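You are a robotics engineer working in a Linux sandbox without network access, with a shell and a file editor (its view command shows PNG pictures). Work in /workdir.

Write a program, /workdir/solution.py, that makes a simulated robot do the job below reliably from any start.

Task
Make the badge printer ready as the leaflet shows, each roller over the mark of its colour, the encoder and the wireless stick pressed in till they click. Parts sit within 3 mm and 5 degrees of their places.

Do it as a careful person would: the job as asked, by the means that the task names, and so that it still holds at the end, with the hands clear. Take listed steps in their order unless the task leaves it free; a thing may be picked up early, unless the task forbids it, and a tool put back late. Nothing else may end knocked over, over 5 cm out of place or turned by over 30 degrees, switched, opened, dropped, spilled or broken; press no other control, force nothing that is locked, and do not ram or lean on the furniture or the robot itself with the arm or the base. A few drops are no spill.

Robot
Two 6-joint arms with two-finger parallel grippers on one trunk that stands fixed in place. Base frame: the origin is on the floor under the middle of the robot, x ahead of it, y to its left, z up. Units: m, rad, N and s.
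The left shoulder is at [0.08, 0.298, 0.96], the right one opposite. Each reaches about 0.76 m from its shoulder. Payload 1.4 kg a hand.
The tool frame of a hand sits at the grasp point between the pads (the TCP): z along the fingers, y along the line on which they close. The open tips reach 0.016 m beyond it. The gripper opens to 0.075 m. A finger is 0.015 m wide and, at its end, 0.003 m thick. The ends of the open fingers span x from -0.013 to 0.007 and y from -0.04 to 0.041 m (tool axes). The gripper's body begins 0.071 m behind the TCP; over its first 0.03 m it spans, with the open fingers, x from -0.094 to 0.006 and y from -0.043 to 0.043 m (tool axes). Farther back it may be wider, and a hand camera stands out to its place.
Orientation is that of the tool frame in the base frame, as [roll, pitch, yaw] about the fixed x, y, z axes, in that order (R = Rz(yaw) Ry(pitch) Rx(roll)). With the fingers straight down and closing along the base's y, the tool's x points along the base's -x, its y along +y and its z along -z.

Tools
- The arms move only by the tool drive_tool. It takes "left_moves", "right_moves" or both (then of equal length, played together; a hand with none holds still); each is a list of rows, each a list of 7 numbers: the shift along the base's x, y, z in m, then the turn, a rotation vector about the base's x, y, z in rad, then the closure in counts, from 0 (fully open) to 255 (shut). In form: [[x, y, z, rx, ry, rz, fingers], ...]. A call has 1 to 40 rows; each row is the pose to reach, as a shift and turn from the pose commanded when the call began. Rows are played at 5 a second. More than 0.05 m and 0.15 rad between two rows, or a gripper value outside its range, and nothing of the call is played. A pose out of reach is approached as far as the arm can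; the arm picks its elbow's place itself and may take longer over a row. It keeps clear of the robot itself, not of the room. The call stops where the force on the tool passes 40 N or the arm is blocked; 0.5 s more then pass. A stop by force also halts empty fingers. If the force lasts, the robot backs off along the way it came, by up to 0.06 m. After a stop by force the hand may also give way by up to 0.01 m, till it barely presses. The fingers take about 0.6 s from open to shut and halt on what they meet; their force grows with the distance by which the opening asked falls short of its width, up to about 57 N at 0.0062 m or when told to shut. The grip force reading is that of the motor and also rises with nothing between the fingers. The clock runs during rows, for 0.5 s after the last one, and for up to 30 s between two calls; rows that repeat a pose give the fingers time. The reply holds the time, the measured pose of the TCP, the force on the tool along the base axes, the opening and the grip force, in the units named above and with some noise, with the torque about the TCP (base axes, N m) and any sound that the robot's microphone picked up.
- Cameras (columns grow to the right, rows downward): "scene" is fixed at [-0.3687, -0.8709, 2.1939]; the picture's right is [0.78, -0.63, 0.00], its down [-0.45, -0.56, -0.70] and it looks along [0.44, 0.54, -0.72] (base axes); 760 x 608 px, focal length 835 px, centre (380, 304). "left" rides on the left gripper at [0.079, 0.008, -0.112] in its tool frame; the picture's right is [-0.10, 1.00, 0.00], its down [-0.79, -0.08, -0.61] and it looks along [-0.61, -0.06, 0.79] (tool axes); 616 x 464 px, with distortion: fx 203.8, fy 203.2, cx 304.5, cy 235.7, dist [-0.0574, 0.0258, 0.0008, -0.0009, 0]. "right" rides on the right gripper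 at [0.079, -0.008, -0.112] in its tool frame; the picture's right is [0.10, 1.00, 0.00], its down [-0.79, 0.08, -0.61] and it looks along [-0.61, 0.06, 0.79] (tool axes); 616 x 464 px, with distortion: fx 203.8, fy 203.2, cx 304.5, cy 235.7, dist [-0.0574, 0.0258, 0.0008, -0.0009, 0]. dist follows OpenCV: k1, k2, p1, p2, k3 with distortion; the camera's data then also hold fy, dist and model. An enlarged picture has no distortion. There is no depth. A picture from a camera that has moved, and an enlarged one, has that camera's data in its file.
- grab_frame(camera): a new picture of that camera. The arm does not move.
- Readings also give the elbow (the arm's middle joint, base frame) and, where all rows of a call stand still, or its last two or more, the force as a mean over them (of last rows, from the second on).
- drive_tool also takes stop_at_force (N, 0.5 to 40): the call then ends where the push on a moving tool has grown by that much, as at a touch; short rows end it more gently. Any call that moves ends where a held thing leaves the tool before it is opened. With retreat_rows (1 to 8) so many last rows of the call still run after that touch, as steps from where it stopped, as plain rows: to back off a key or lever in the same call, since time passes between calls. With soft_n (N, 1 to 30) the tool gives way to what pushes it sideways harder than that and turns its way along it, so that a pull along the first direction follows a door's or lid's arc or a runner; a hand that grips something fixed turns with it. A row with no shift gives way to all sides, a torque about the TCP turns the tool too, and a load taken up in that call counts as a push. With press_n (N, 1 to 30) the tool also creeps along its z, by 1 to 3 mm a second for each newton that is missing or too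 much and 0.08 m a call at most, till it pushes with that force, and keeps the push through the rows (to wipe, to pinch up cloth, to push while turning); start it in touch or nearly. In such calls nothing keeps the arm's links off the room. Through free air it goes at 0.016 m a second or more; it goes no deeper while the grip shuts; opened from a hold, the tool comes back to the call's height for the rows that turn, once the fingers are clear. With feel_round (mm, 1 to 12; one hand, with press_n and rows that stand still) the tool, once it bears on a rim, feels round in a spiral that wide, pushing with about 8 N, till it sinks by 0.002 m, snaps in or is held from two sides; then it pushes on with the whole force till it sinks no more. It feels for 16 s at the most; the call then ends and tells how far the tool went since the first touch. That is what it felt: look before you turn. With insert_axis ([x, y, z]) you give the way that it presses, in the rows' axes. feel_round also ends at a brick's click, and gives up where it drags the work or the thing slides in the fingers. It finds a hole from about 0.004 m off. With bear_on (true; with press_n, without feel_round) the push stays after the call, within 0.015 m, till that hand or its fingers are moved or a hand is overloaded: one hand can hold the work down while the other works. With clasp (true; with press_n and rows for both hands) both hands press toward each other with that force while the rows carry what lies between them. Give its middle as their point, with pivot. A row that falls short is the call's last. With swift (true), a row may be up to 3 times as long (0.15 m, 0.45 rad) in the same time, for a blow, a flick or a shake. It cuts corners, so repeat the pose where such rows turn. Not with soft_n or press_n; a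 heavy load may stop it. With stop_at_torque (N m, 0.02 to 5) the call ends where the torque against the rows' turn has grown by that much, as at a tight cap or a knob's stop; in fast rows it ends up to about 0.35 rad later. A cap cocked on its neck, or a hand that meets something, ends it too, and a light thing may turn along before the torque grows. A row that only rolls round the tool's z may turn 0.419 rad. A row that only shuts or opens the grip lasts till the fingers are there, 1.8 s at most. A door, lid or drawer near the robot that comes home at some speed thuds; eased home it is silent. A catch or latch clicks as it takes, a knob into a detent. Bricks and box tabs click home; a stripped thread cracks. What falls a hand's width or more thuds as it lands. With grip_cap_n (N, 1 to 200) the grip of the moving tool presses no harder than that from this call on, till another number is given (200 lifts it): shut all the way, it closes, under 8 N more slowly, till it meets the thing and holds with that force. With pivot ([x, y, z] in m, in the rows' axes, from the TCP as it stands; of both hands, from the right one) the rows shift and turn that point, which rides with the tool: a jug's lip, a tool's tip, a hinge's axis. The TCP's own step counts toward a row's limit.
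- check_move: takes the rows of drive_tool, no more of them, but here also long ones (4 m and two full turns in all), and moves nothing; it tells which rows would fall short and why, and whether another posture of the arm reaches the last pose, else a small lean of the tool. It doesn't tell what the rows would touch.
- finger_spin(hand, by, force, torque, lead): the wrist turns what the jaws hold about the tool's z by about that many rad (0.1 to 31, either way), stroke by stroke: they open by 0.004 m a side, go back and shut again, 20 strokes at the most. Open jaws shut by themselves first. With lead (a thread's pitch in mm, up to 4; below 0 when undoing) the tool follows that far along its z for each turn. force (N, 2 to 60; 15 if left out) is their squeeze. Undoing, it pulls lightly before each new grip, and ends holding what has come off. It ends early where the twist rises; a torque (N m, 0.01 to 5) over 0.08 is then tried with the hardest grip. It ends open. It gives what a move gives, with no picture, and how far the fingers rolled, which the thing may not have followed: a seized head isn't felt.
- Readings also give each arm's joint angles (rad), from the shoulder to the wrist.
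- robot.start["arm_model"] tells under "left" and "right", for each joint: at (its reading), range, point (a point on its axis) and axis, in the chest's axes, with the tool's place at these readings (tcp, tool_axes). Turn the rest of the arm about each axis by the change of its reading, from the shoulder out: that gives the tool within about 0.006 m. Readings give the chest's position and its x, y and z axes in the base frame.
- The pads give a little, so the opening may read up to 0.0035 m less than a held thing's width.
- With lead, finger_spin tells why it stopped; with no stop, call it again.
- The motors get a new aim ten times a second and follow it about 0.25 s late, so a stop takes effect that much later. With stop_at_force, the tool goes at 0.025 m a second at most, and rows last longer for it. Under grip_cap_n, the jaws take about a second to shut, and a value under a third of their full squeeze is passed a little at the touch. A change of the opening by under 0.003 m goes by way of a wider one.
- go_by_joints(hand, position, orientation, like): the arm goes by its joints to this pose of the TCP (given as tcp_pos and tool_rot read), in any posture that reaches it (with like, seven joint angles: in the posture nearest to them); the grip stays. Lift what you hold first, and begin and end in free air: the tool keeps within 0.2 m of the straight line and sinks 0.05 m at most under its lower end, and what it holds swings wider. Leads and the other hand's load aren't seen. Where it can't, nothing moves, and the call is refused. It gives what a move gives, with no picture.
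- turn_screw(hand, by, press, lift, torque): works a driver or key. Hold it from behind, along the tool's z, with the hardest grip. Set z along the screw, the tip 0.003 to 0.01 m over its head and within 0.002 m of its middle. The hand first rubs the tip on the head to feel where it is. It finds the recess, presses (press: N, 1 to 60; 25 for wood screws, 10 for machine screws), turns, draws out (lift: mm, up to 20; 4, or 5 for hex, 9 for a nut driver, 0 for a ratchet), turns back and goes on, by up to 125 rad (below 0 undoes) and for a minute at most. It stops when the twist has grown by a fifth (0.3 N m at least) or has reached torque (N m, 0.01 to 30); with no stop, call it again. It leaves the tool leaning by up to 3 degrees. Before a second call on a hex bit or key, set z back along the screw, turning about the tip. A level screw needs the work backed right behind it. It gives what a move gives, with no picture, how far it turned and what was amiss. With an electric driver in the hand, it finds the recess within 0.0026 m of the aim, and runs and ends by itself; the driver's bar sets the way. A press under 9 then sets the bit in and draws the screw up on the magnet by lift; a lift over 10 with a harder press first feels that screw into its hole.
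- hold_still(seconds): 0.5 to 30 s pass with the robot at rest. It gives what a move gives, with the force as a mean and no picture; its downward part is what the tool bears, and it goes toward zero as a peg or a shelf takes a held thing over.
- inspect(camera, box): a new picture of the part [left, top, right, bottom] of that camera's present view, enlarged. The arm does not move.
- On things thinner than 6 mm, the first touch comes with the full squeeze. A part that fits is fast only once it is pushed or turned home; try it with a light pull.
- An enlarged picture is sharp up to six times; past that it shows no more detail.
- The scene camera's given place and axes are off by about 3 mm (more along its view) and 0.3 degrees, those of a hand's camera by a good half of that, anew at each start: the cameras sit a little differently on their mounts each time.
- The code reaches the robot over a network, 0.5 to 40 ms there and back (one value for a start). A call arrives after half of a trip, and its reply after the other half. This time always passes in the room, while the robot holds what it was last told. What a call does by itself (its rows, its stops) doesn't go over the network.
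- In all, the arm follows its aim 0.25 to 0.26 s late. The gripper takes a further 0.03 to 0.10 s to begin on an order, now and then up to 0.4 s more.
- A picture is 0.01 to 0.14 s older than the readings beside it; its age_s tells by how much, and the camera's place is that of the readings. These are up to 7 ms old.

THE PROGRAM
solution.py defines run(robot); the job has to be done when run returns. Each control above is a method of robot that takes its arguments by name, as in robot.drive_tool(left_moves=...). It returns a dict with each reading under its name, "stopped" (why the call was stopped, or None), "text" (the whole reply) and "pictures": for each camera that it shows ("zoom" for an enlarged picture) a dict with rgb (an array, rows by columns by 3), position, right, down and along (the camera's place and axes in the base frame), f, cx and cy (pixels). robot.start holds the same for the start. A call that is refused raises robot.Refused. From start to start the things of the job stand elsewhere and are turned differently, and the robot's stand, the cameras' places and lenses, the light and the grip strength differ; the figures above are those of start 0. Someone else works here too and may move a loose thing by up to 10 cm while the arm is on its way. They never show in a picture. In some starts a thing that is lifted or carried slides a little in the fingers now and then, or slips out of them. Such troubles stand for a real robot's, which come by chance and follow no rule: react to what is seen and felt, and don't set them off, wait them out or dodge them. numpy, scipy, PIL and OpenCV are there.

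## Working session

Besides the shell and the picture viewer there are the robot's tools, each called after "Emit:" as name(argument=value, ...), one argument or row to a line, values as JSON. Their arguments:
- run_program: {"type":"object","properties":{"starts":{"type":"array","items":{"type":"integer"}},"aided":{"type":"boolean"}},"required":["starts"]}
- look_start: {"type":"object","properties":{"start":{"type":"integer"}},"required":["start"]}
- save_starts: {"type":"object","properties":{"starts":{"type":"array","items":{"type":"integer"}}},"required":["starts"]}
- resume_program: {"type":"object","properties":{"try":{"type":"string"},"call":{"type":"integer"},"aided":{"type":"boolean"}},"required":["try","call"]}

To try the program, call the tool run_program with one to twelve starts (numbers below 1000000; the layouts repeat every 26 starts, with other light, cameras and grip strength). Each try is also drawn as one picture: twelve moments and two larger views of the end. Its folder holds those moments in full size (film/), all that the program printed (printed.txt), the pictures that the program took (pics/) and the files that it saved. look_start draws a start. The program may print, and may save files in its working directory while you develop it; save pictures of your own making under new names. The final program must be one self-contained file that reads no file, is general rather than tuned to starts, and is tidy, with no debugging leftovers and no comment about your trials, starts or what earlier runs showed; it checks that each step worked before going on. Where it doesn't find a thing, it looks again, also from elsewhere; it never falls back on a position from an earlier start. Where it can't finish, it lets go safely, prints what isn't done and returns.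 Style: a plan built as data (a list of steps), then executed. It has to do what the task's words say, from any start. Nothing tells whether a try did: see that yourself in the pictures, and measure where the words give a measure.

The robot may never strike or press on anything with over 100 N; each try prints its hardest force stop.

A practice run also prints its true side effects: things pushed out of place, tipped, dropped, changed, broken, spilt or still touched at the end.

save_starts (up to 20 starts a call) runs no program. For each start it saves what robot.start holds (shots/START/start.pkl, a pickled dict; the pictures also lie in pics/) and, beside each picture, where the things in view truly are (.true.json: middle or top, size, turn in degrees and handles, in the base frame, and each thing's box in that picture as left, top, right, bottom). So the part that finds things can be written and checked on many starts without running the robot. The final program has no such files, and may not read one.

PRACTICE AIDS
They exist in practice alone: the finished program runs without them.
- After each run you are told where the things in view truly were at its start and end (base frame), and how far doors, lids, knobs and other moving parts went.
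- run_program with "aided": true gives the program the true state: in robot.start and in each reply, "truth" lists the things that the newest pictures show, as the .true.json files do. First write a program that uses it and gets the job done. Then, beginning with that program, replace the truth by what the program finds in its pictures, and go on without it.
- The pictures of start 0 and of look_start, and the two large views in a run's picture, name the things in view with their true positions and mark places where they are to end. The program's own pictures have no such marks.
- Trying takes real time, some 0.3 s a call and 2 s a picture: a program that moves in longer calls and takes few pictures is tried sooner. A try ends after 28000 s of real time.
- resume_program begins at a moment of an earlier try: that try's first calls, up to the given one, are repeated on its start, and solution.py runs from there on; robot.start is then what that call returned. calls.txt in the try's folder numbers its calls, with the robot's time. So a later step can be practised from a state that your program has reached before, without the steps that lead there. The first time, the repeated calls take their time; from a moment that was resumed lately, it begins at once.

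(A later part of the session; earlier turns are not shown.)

View /workdir/dev/ov0.png

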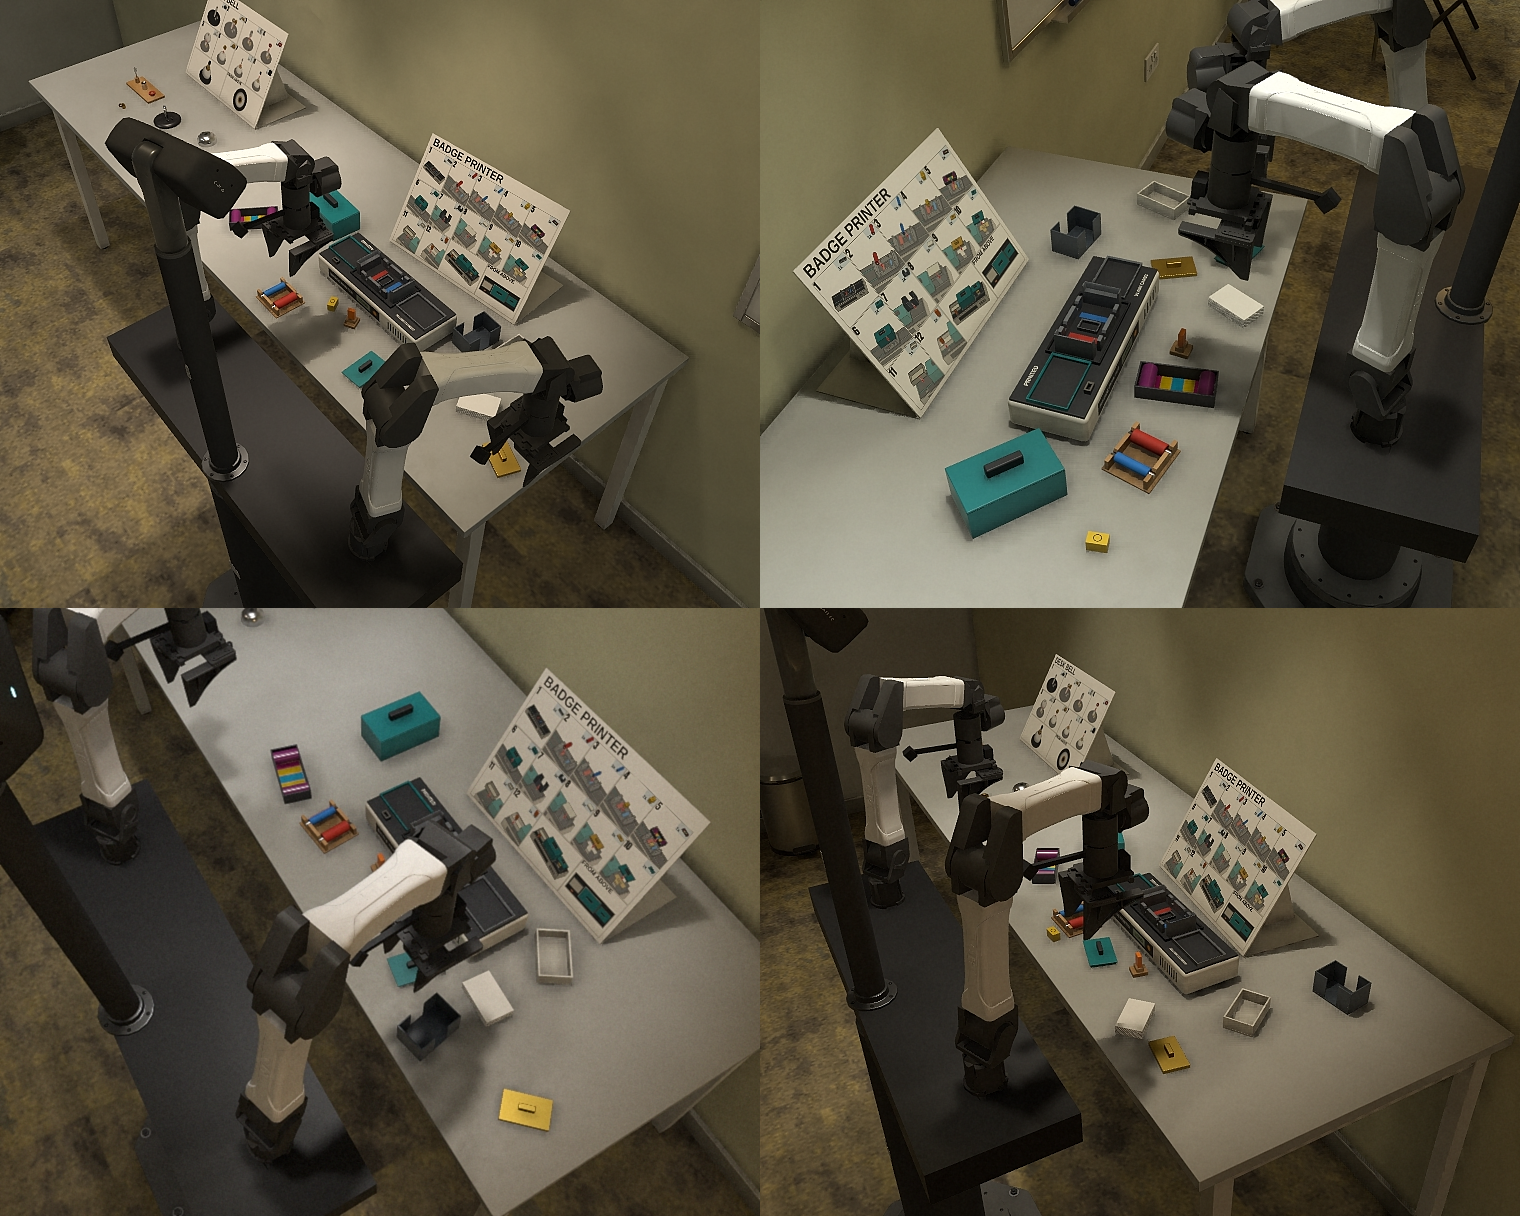

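View /workdir/dev/ov4.png

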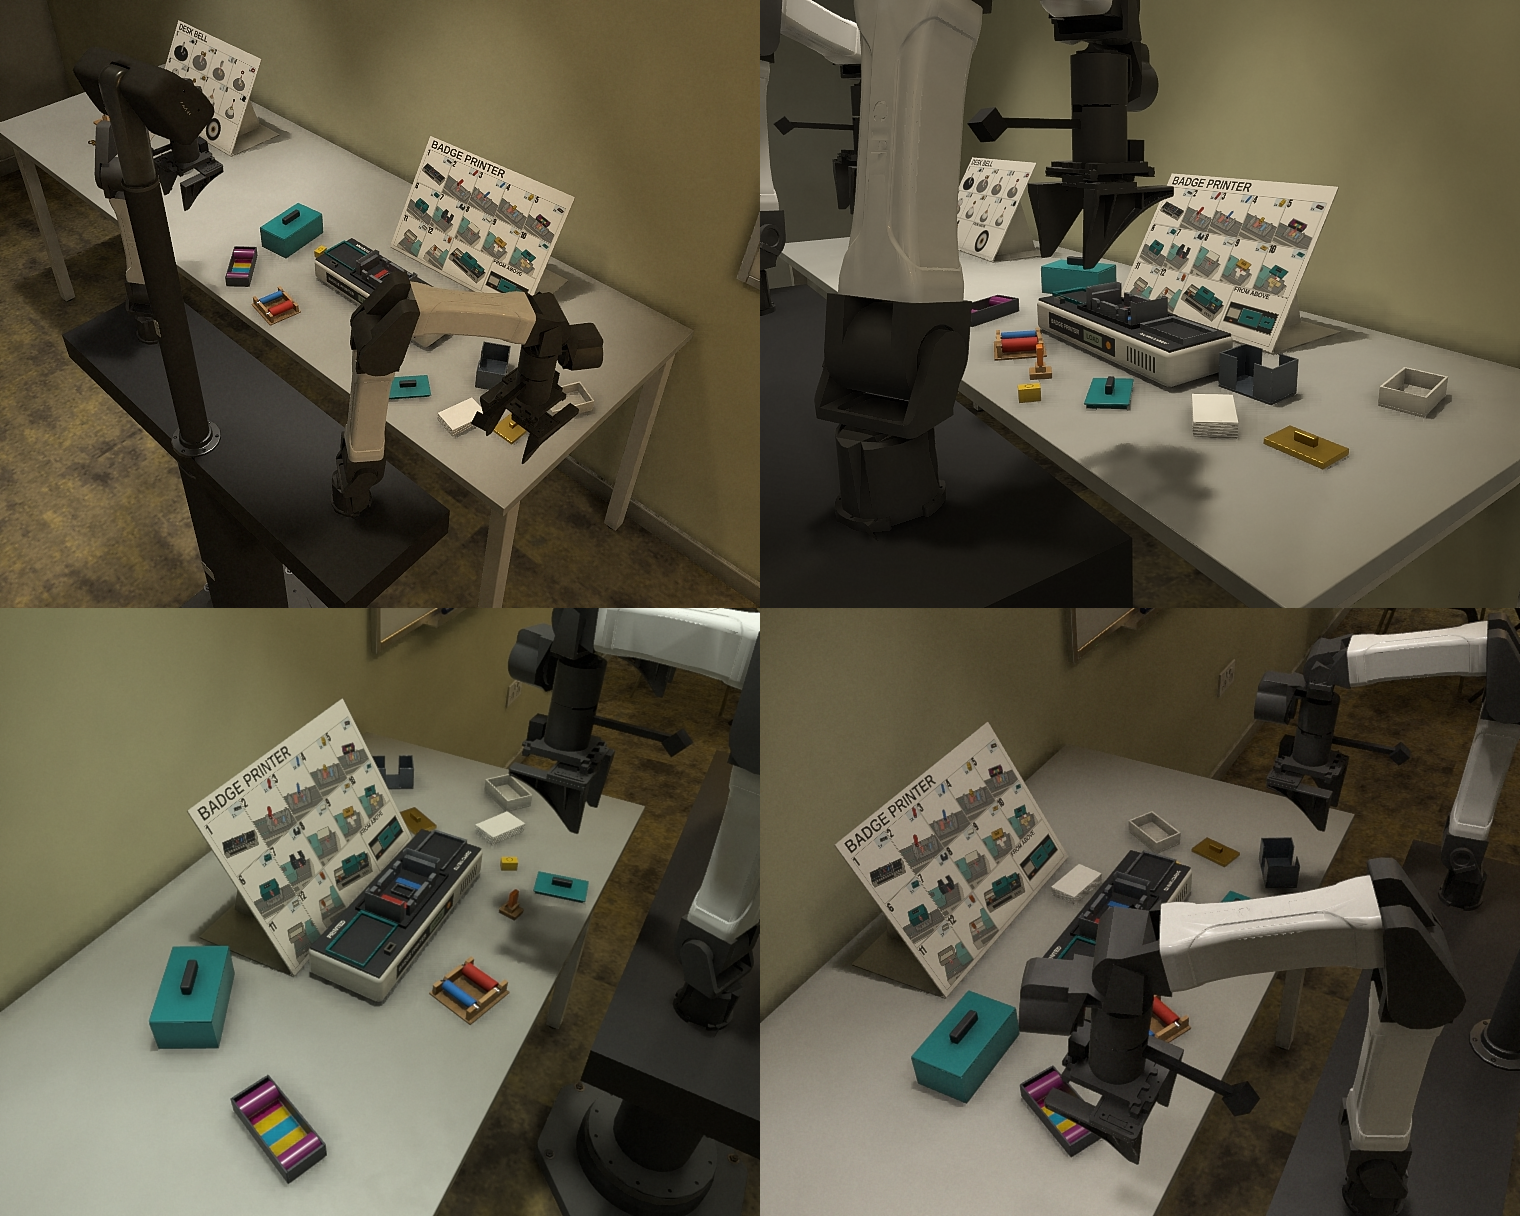

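View /workdir/dev/ov8.png

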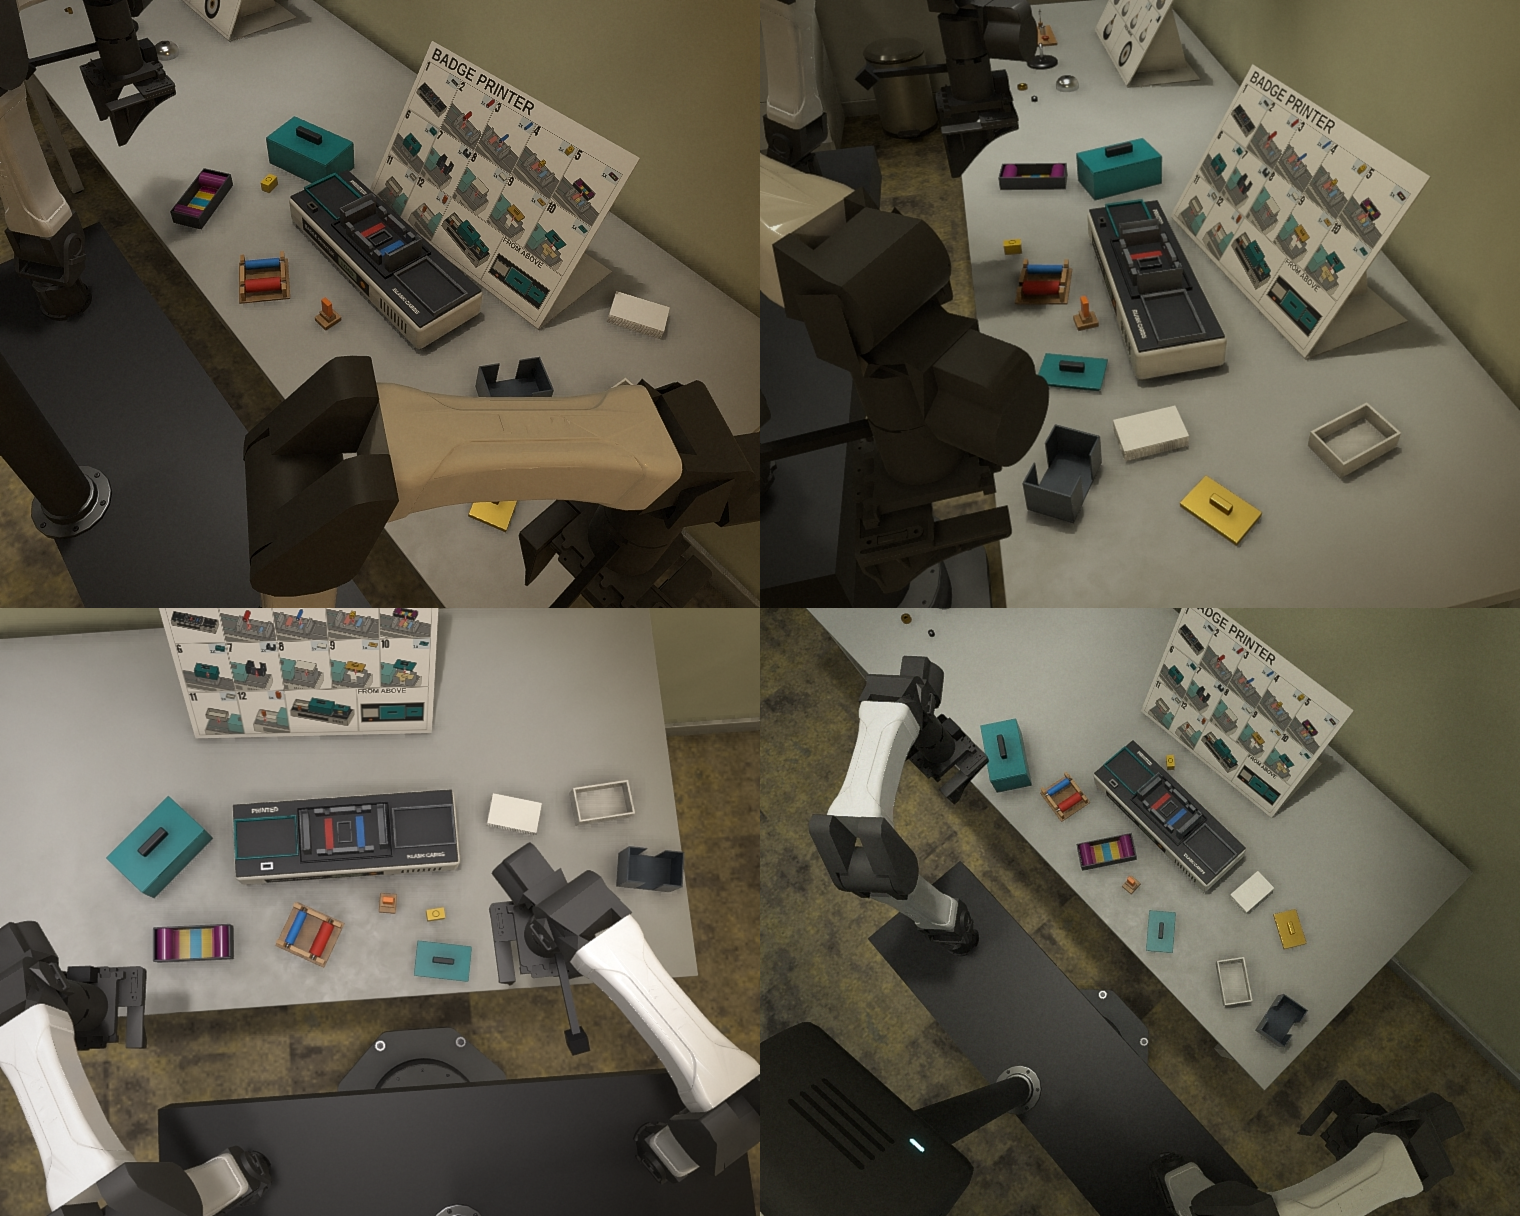

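View /workdir/dev/ov12.png

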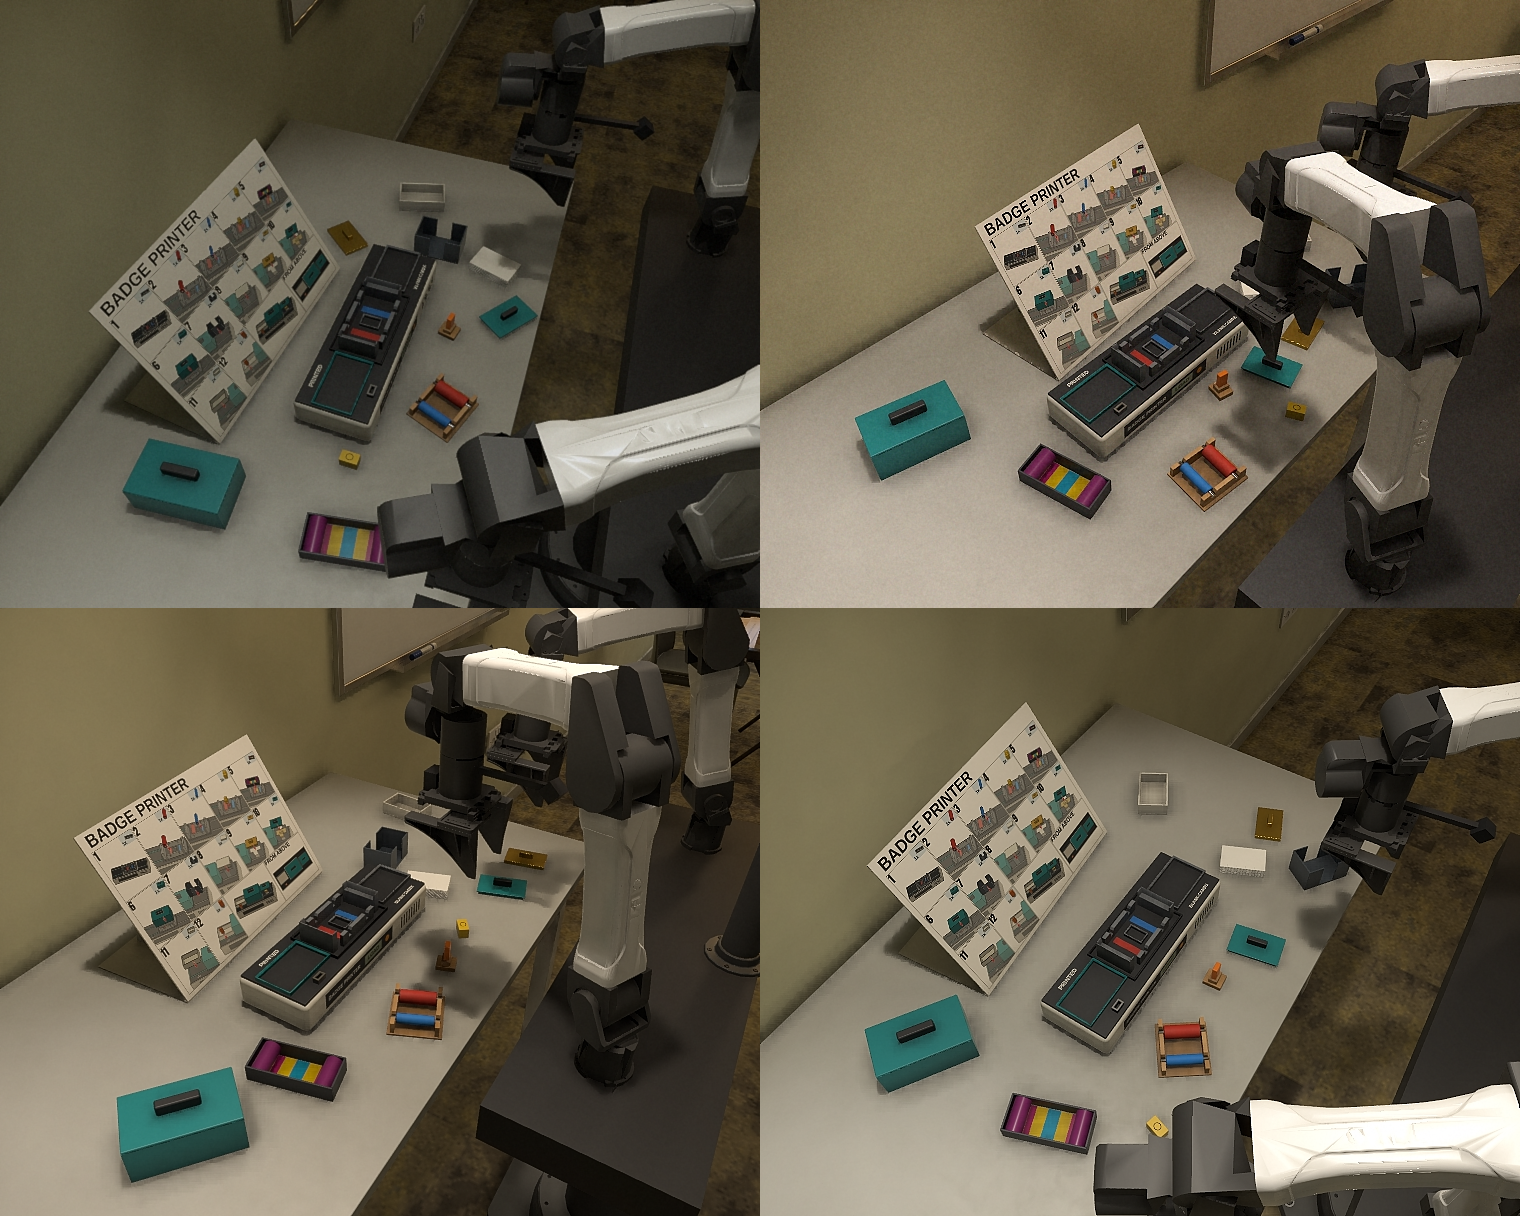

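View /workdir/dev/ov16.png

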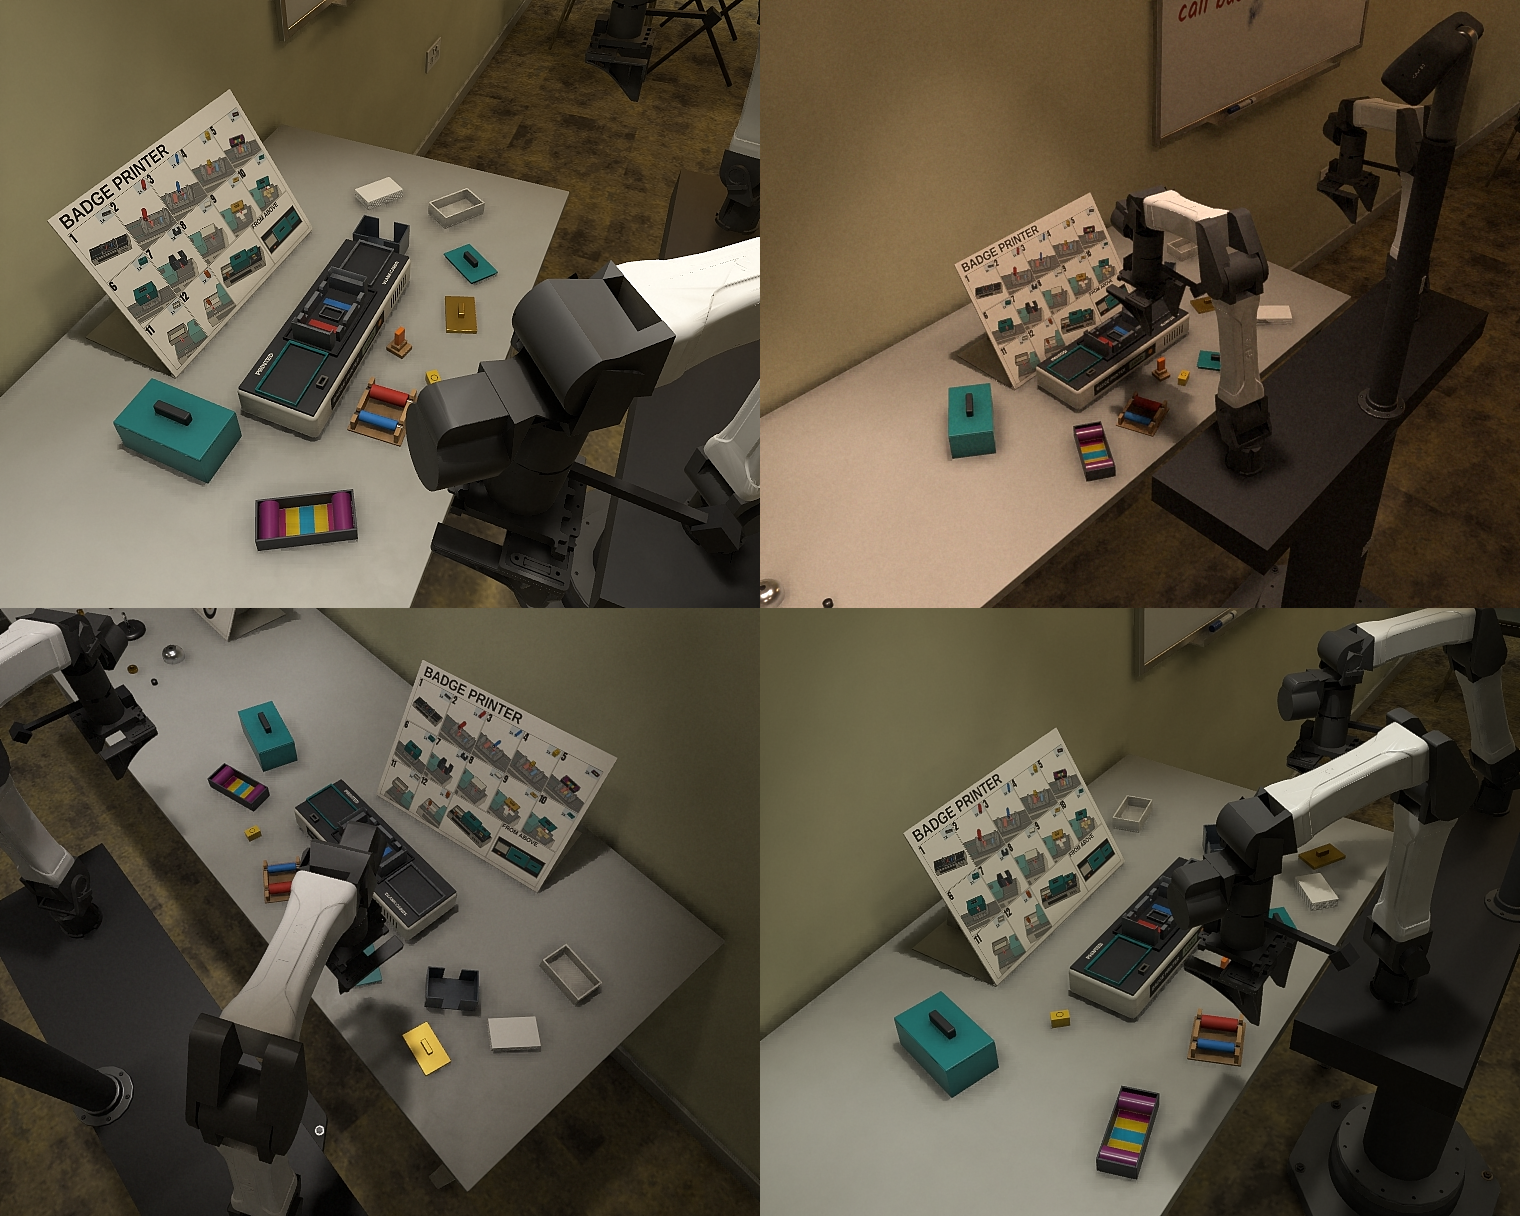

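```bash
cd /workdir; cat > dev/kin0.py <<'E'
import pickle,numpy as np
from scipy.spatial.transform import Rotation as Ro
np.set_printoptions(precision=4,suppress=True,linewidth=160)
for s in (0,1,5,26):
  st=pickle.load(open(f'shots/{s}/start.pkl','rb'))
  for h in ('left','right'):
    m=st['arm_model'][h]
    idx=[0,1,3,4,5,6]
    at=np.array(m['at'])[idx];P=np.array(m['point'])[idx];A=np.array(m['axis'])[idx]
    tcp=np.array(m['tcp']);R=np.array(m['tool_axes']).T
    # move to reference config
    ref=np.array([0,0,1.8,1.3,np.pi/2,0])
    P=P.copy();A=A.copy()
    for i in range(6):
        r=Ro.from_rotvec(A[i]/np.linalg.norm(A[i])*(ref[i]-at[i])).as_matrix()
        for j in range(i+1,6):
            P[j]=P[i]+r@(P[j]-P[i]);A[j]=r@A[j]
        tcp=P[i]+r@(tcp-P[i]);R=r@R
    print(s,h,'at',at,'read',st[h+'_joint angles']);print(np.c_[P,A]) if s<2 else 0;print(tcp,R.ravel())
E
python dev/kin0.py
```

```text
0 left at [ 0.0833 -0.0227  1.8357  1.3223  1.5563  0.0796] read [0.084, -0.023, 0.0, 1.836, 1.323, 1.557, 0.08]
[[ 0.06    0.3    -0.0409  0.      0.     -1.    ]
 [ 0.08    0.3     0.     -0.0001  1.      0.    ]
 [ 0.0799  0.3     0.264  -0.0001  1.      0.    ]
 [ 0.3322  0.2999  0.2668 -0.0001  1.      0.    ]
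 [ 0.3747  0.3     0.1945  0.9991  0.0001  0.0416]
 [ 0.3368  0.3     0.1576 -0.0416  0.      0.9992]]
[0.2982 0.3    0.0248] [-0.9992 -0.      0.0416 -0.0001  1.     -0.     -0.0416 -0.0001 -0.9992]
0 right at [-0.3054  0.1208  1.6956  1.3422  1.5818 -0.2901] read [-0.305, 0.12, 0.0, 1.696, 1.342, 1.581, -0.29]
[[ 0.06   -0.3    -0.0409  0.      0.      1.    ]
 [ 0.08   -0.3     0.     -0.0001  1.      0.    ]
 [ 0.08   -0.3     0.264  -0.0001  1.     -0.    ]
 [ 0.3322 -0.3     0.2667 -0.0001  1.     -0.    ]
 [ 0.3748 -0.3     0.1945 -0.9991 -0.0001 -0.0416]
 [ 0.3368 -0.3     0.1575  0.0417 -0.0001 -0.9991]]
[ 0.2983 -0.3     0.0248] [-0.9991 -0.0001  0.0417 -0.0001  1.     -0.0001 -0.0417 -0.0001 -0.9991]
1 left at [0.3976 0.0489 1.5924 1.5005 1.5582 0.3878] read [0.398, 0.049, 0.0, 1.592, 1.501, 1.559, 0.387]
[[ 0.06    0.3    -0.0409  0.      0.     -1.    ]
 [ 0.08    0.2999  0.     -0.0001  1.      0.    ]
 [ 0.08    0.2999  0.264  -0.0001  1.     -0.    ]
 [ 0.3323  0.3     0.2668 -0.0001  1.      0.    ]
 [ 0.3748  0.3     0.1945  0.9991  0.0001  0.0416]
 [ 0.3368  0.3     0.1576 -0.0415  0.      0.9991]]
[0.2982 0.3    0.0248] [-0.9991 -0.0001  0.0415 -0.      1.     -0.     -0.0416  0.     -0.9991]
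1 right at [0.5609 0.299  1.4661 1.3736 1.5582 0.5475] read [0.56, 0.298, 0.0, 1.466, 1.374, 1.559, 0.548]
[[ 0.06   -0.3    -0.0409  0.      0.      1.    ]
 [ 0.08   -0.2999  0.      0.      1.      0.    ]
 [ 0.08   -0.3     0.264   0.      1.     -0.    ]
 [ 0.3322 -0.2999  0.2667  0.      1.     -0.    ]
 [ 0.3748 -0.3     0.1945 -0.9992  0.     -0.0416]
 [ 0.3368 -0.3     0.1575  0.0416  0.0001 -0.9991]]
[ 0.2982 -0.3     0.0248] [-0.9991  0.      0.0416 -0.      1.      0.0001 -0.0416  0.     -0.9991]
5 left at [-0.6283  0.088   1.7373  1.3315  1.582  -0.615 ] read [-0.628, 0.087, 0.0, 1.737, 1.332, 1.581, -0.614]
[0.2982 0.3    0.0249] [-0.9991  0.0001  0.0415  0.0001  1.      0.     -0.0415  0.0001 -0.9991]
5 right at [0.5082 0.2093 1.5806 1.3509 1.5544 0.4965] read [0.508, 0.209, 0.0, 1.581, 1.351, 1.555, 0.496]
[ 0.2983 -0.3     0.0248] [-0.9991 -0.0001  0.0416 -0.0002  1.      0.     -0.0416  0.     -0.9992]
26 left at [ 0.0403 -0.0696  1.8848  1.324   1.5757  0.0365] read [0.04, -0.07, 0.0, 1.885, 1.325, 1.576, 0.037]
[0.2983 0.3    0.0249] [-0.9991 -0.0001  0.0417 -0.0001  1.      0.0001 -0.0417  0.0001 -0.9991]
26 right at [-0.3072  0.1262  1.6921  1.3404  1.5741 -0.292 ] read [-0.307, 0.126, 0.0, 1.691, 1.34, 1.574, -0.291]
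[ 0.2983 -0.3     0.0249] [-0.9991  0.      0.0417  0.0001  1.      0.     -0.0417  0.0001 -0.9992]
```

```bash
cd /workdir; cat > solution.py <<'E'
import time, numpy as np
def run(robot):
    def show(r):
        print(r['text'][:900]); print(list(r['pictures'].keys()), r['stopped'], time.time()-t0)
    t0=time.time()
    r=robot.drive_tool(left_moves=[[0.02,0,0.02,0,0,0,0]]*3); show(r)
    r=robot.drive_tool(left_moves=[[0.0,0,0.0,0,0,0,255]]*3); show(r)
    r=robot.grab_frame(camera='left'); show(r)
    r=robot.hold_still(seconds=0.5); show(r)
    r=robot.inspect(camera='left',box=[200,130,410,290]); show(r); print({k:v for k,v in r['pictures']['zoom'].items() if k!='rgb'}, r['pictures']['zoom']['rgb'].shape)
    r=robot.inspect(camera='left',box=[0,0,616,464]); show(r); print({k:v for k,v in r['pictures']['zoom'].items() if k!='rgb'}, r['pictures']['zoom']['rgb'].shape)
    r=robot.inspect(camera='left',box=[400,100,500,300]); show(r); print({k:v for k,v in r['pictures']['zoom'].items() if k!='rgb'}, r['pictures']['zoom']['rgb'].shape)
    r=robot.check_move(left_moves=[[0.4,0,-0.1,0,0,0,0]]); show(r)
    r=robot.go_by_joints(hand='left',position=[0.45,0.3,0.93],orientation=[3.1415,0,3.1415]); show(r)
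    print(r.keys())
    print([m for m in dir(robot) if not m.startswith('_')])
E
```

```text
(no output)
```

Emit:
run_program(
  starts=[0],
)

```text
start 0: the program ran to its end; ended at 5 s after 9 calls; force stops 0; side effects: none; picture: runs/004_start0/film.png
truly, at the start (base frame, m): feed roller middle [0.331, 0.367, 0.757], turned -91.0 degrees; cleaning roller middle [0.332, 0.415, 0.757], turned -91.0 degrees; ribbon cassette middle [0.442, 0.677, 0.754], turned 147.0 degrees; printer hood middle [0.607, 0.552, 0.78], turned 86.0 degrees; card hopper middle [0.607, -0.008, 0.766], turned 177.0 degrees; blank card stack middle [0.481, -0.15, 0.75], turned 120.0 degrees; card weight middle [0.428, -0.275, 0.75], turned 68.0 degrees; hopper lid middle [0.355, 0.085, 0.751], turned -175.0 degrees; card catcher middle [0.635, -0.098, 0.754], turned 179.0 degrees; card encoder middle [0.418, 0.292, 0.75], turned -58.0 degrees; wireless stick middle [0.42, 0.22, 0.769], turned -63.0 degrees; roller rest middle [0.331, 0.391, 0.752], turned -91.0 degrees; stick stand middle [0.42, 0.22, 0.749], turned -63.0 degrees; badge printer middle [0.53, 0.23, 0.79], turned -90.0 degrees
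truly, at the end (base frame, m): feed roller middle [0.331, 0.367, 0.757], turned -91.0 degrees; cleaning roller middle [0.332, 0.415, 0.757], turned -91.0 degrees; ribbon cassette middle [0.442, 0.677, 0.754], turned 147.0 degrees; printer hood middle [0.607, 0.552, 0.78], turned 86.0 degrees; card hopper middle [0.607, -0.008, 0.766], turned 177.0 degrees; blank card stack middle [0.481, -0.15, 0.75], turned 120.0 degrees; card weight middle [0.428, -0.275, 0.75], turned 68.0 degrees; hopper lid middle [0.355, 0.085, 0.751], turned -175.0 degrees; card catcher middle [0.635, -0.098, 0.754], turned 179.0 degrees; card encoder middle [0.418, 0.292, 0.75], turned -58.0 degrees; wireless stick middle [0.42, 0.22, 0.769], turned -63.0 degrees; badge printer middle [0.53, 0.23, 0.79], turned -90.0 degrees; stick stand middle [0.42, 0.22, 0.749], turned -63.0 degrees; roller rest middle [0.331, 0.391, 0.752], turned -91.0 degrees; printer leaflet middle [0.788, 0.189, 0.873], turned -85.0 degrees
1.342, 1.581, -0.29]
right_elbow: [0.109, -0.316, 1.2221]
chest position: [0.0001, -0.0001, 0.96]
chest axes: [[1.0, 0.0, 0.0], [0.0, 1.0, 0.0], [0.0, 0.0, 1.0]]
[] None 4.5378241539001465
2.81 times; it has an f, cx and cy of its own
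['zoom'] None 5.7178802490234375
{'position': array([0.2206, 0.285 , 1.1131]), 'right': array([ 0.0965,  0.9952, -0.0154]), 'down': array([ 0.7795, -0.066 ,  0.6228]), 'along': array([ 0.6188, -0.0722, -0.7822]), 'f': 573.0, 'cx': 305.7, 'cy': 306.2, 'age_s': 0.108} (462, 616, 3)
0.96 times; it has an f, cx and cy of its own
['zoom'] None 6.538606882095337
{'position': array([0.2206, 0.285 , 1.1131]), 'right': array([ 0.0965,  0.9952, -0.0154]), 'down': array([ 0.7795, -0.066 ,  0.6228]), 'along': array([ 0.6188, -0.0722, -0.7822]), 'f': 196.3, 'cx': 304.3, 'cy': 235.1, 'age_s': 0.104} (462, 616, 3)
2.23 times; it has an f, cx and cy of its own
['zoom'] None 7.261331081390381
{'position': array([0.2207, 0.285 , 1.1131]), 'right': array([ 0.0965,  0.9952, -0.0154]), 'down': array([ 0.7795, -0.066 ,  0.6229]), 'along': array([ 0.6188, -0.0722, -0.7822]), 'f': 453.6, 'cx': -25.4, 'cy': 313.9, 'age_s': 0.111} (462, 616, 3)
left hand would fall short: row 1 (row 1: joint 4 at its end (1 is at the shoulder); short by 0.24 m and 0.0 rad; no clear posture reaches the last pose from here)
[] None 7.533210039138794
time: 5.0
left_tcp_pos: [0.4433, 0.2957, 0.9269]
left_tool_rot: [-3.13, -0.014, -3.129]
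left_wrist_force: [-3.7, -0.4, -1.0]
left_ft_torque: [-0.04, 0.01, 0.02]
left_finger_gap: 0.0
left_grip_force: 40.3
left_joint angles: [0.005, 0.644, 0.0, 1.185, 1.326, 1.559, 0.016]
left_elbow: [0.2381, 0.2992, 1.1711]
right_tcp_pos: [0.3014, -0.3914, 0.9812]
right_tool_rot: [-3.136, -0.019, 3.126]
right_wrist_force: [-0.5, 0.0, 1.1]
right_ft_torque: [0.0, -0.03, 0.01]
right_finger_gap: 0.075
right_grip_force: 0.0
right_joint angles: [-0.305, 0.12, 0.0, 1.695, 1.342, 1.581, -0.29]
right_elbow: [0.109, -0.316, 1.2221]
chest position: [0.0001, -0.0001, 0.96]
chest axes: [[1.0, 0.0, 0.0], [0.0, 1.0, 0.0], [0.0, 0.0, 1.0]]
[] None 8.516618490219116
dict_keys(['stopped', 'text', 'time', 'left_tcp_pos', 'left_tool_rot', 'left_wrist_force', 'left_ft_torque', 'left_finger_gap', 'left_grip_force', 'left_joint angles', 'left_elbow', 'right_tcp_pos', 'right_tool_rot', 'right_wrist_force', 'right_ft_torque', 'right_finger_gap', 'right_grip_force', 'right_joint angles', 'right_elbow', 'chest position', 'chest axes', 'pictures'])
['Refused', 'start']
```

```bash
cd /workdir; grep -v "^right_\|^chest" runs/004_start0/printed.txt | head -70; cat runs/004_start0/calls.txt; ls runs/004_start0/pics
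```

```text
time: 1.2
left_tcp_pos: [0.3011, 0.275, 1.0019]
left_tool_rot: [-3.126, 0.018, -3.141]
left_wrist_force: [-2.5, 0.4, -1.5]
left_mean force: [-1.57, 0.28, -1.33]
left_ft_torque: [0.03, -0.03, 0.05]
left_finger_gap: 0.075
left_grip_force: 0.1
left_joint angles: [0.08, 0.038, 0.0, 1.696, 1.388, 1.557, 0.079]
left_elbow: [0.0899, 0.298, 1.224]
left joints allow a turn about the tool's z of: [2.269, -2.094]
[] None 1.17508864402771
time: 2.7
left_tcp_pos: [0.3004, 0.2751, 1.0013]
left_tool_rot: [-3.126, 0.01, 3.142]
left_wrist_force: [-1.6, -0.4, -0.6]
left_mean force: [-2.03, -0.06, -1.63]
left_ft_torque: [0.01, -0.03, 0.0]
left_finger_gap: 0.0
left_grip_force: 41.2
left_joint angles: [0.079, 0.042, 0.0, 1.696, 1.391, 1.555, 0.079]
left_elbow: [0.091, 0.2981, 1.224]
left joints allow a turn about the tool's z of: [2.269, -2.094]
[] None 2.1084506511688232
taken
['left'] None 3.593019962310791
time: 3.8
left_tcp_pos: [0.3005, 0.2752, 1.0014]
left_tool_rot: [-3.126, 0.01, 3.142]
left_wrist_force: [-2.3, 0.8, -1.8]
left_mean force: [-1.95, 0.04, -1.64]
left_ft_torque: [0.0, -0.04, 0.01]
left_finger_gap: 0.0
left_grip_force: 41.3
left_joint angles: [0.079, 0.042, 0.0, 1.695, 1.393, 1.555, 0.079]
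left_elbow: [0.091, 0.2981, 1.224]
[] None 4.5378241539001465
2.81 times; it has an f, cx and cy of its own
['zoom'] None 5.7178802490234375
{'position': array([0.2206, 0.285 , 1.1131]), 'right': array([ 0.0965,  0.9952, -0.0154]), 'down': array([ 0.7795, -0.066 ,  0.6228]), 'along': array([ 0.6188, -0.0722, -0.7822]), 'f': 573.0, 'cx': 305.7, 'cy': 306.2, 'age_s': 0.108} (462, 616, 3)
0.96 times; it has an f, cx and cy of its own
['zoom'] None 6.538606882095337
{'position': array([0.2206, 0.285 , 1.1131]), 'right': array([ 0.0965,  0.9952, -0.0154]), 'down': array([ 0.7795, -0.066 ,  0.6228]), 'along': array([ 0.6188, -0.0722, -0.7822]), 'f': 196.3, 'cx': 304.3, 'cy': 235.1, 'age_s': 0.104} (462, 616, 3)
2.23 times; it has an f, cx and cy of its own
['zoom'] None 7.261331081390381
{'position': array([0.2207, 0.285 , 1.1131]), 'right': array([ 0.0965,  0.9952, -0.0154]), 'down': array([ 0.7795, -0.066 ,  0.6229]), 'along': array([ 0.6188, -0.0722, -0.7822]), 'f': 453.6, 'cx': -25.4, 'cy': 313.9, 'age_s': 0.111} (462, 616, 3)
left hand would fall short: row 1 (row 1: joint 4 at its end (1 is at the shoulder); short by 0.24 m and 0.0 rad; no clear posture reaches the last pose from here)
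[] None 7.533210039138794
time: 5.0
left_tcp_pos: [0.4433, 0.2957, 0.9269]
left_tool_rot: [-3.13, -0.014, -3.129]
left_wrist_force: [-3.7, -0.4, -1.0]
left_ft_torque: [-0.04, 0.01, 0.02]
left_finger_gap: 0.0
left_grip_force: 40.3
left_joint angles: [0.005, 0.644, 0.0, 1.185, 1.326, 1.559, 0.016]
left_elbow: [0.2381, 0.2992, 1.1711]
[] None 8.516618490219116
dict_keys(['stopped', 'text', 'time', 'left_tcp_pos', 'left_tool_rot', 'left_wrist_force', 'left_ft_torque', 'left_finger_gap', 'left_grip_force', 'left_joint angles', 'left_elbow', 'right_tcp_pos', 'right_tool_rot', 'right_wrist_force', 'right_ft_torque', 'right_finger_gap', 'right_grip_force', 'right_joint angles', 'right_elbow', 'chest position', 'chest axes', 'pictures'])
['Refused', 'start']
1 1.2 s drive_tool
2 2.7 s drive_tool
3 2.7 s grab_frame
4 3.8 s hold_still
5 3.8 s inspect
6 3.8 s inspect
7 3.9 s inspect
8 3.9 s check_move
9 5.0 s go_by_joints
000_left.json
000_left.png
000_right.json
000_right.png
000_scene.json
000_scene.png
003_left.json
003_left.png
005_zoom.json
005_zoom.png
006_zoom.json
006_zoom.png
007_zoom.json
007_zoom.png
```

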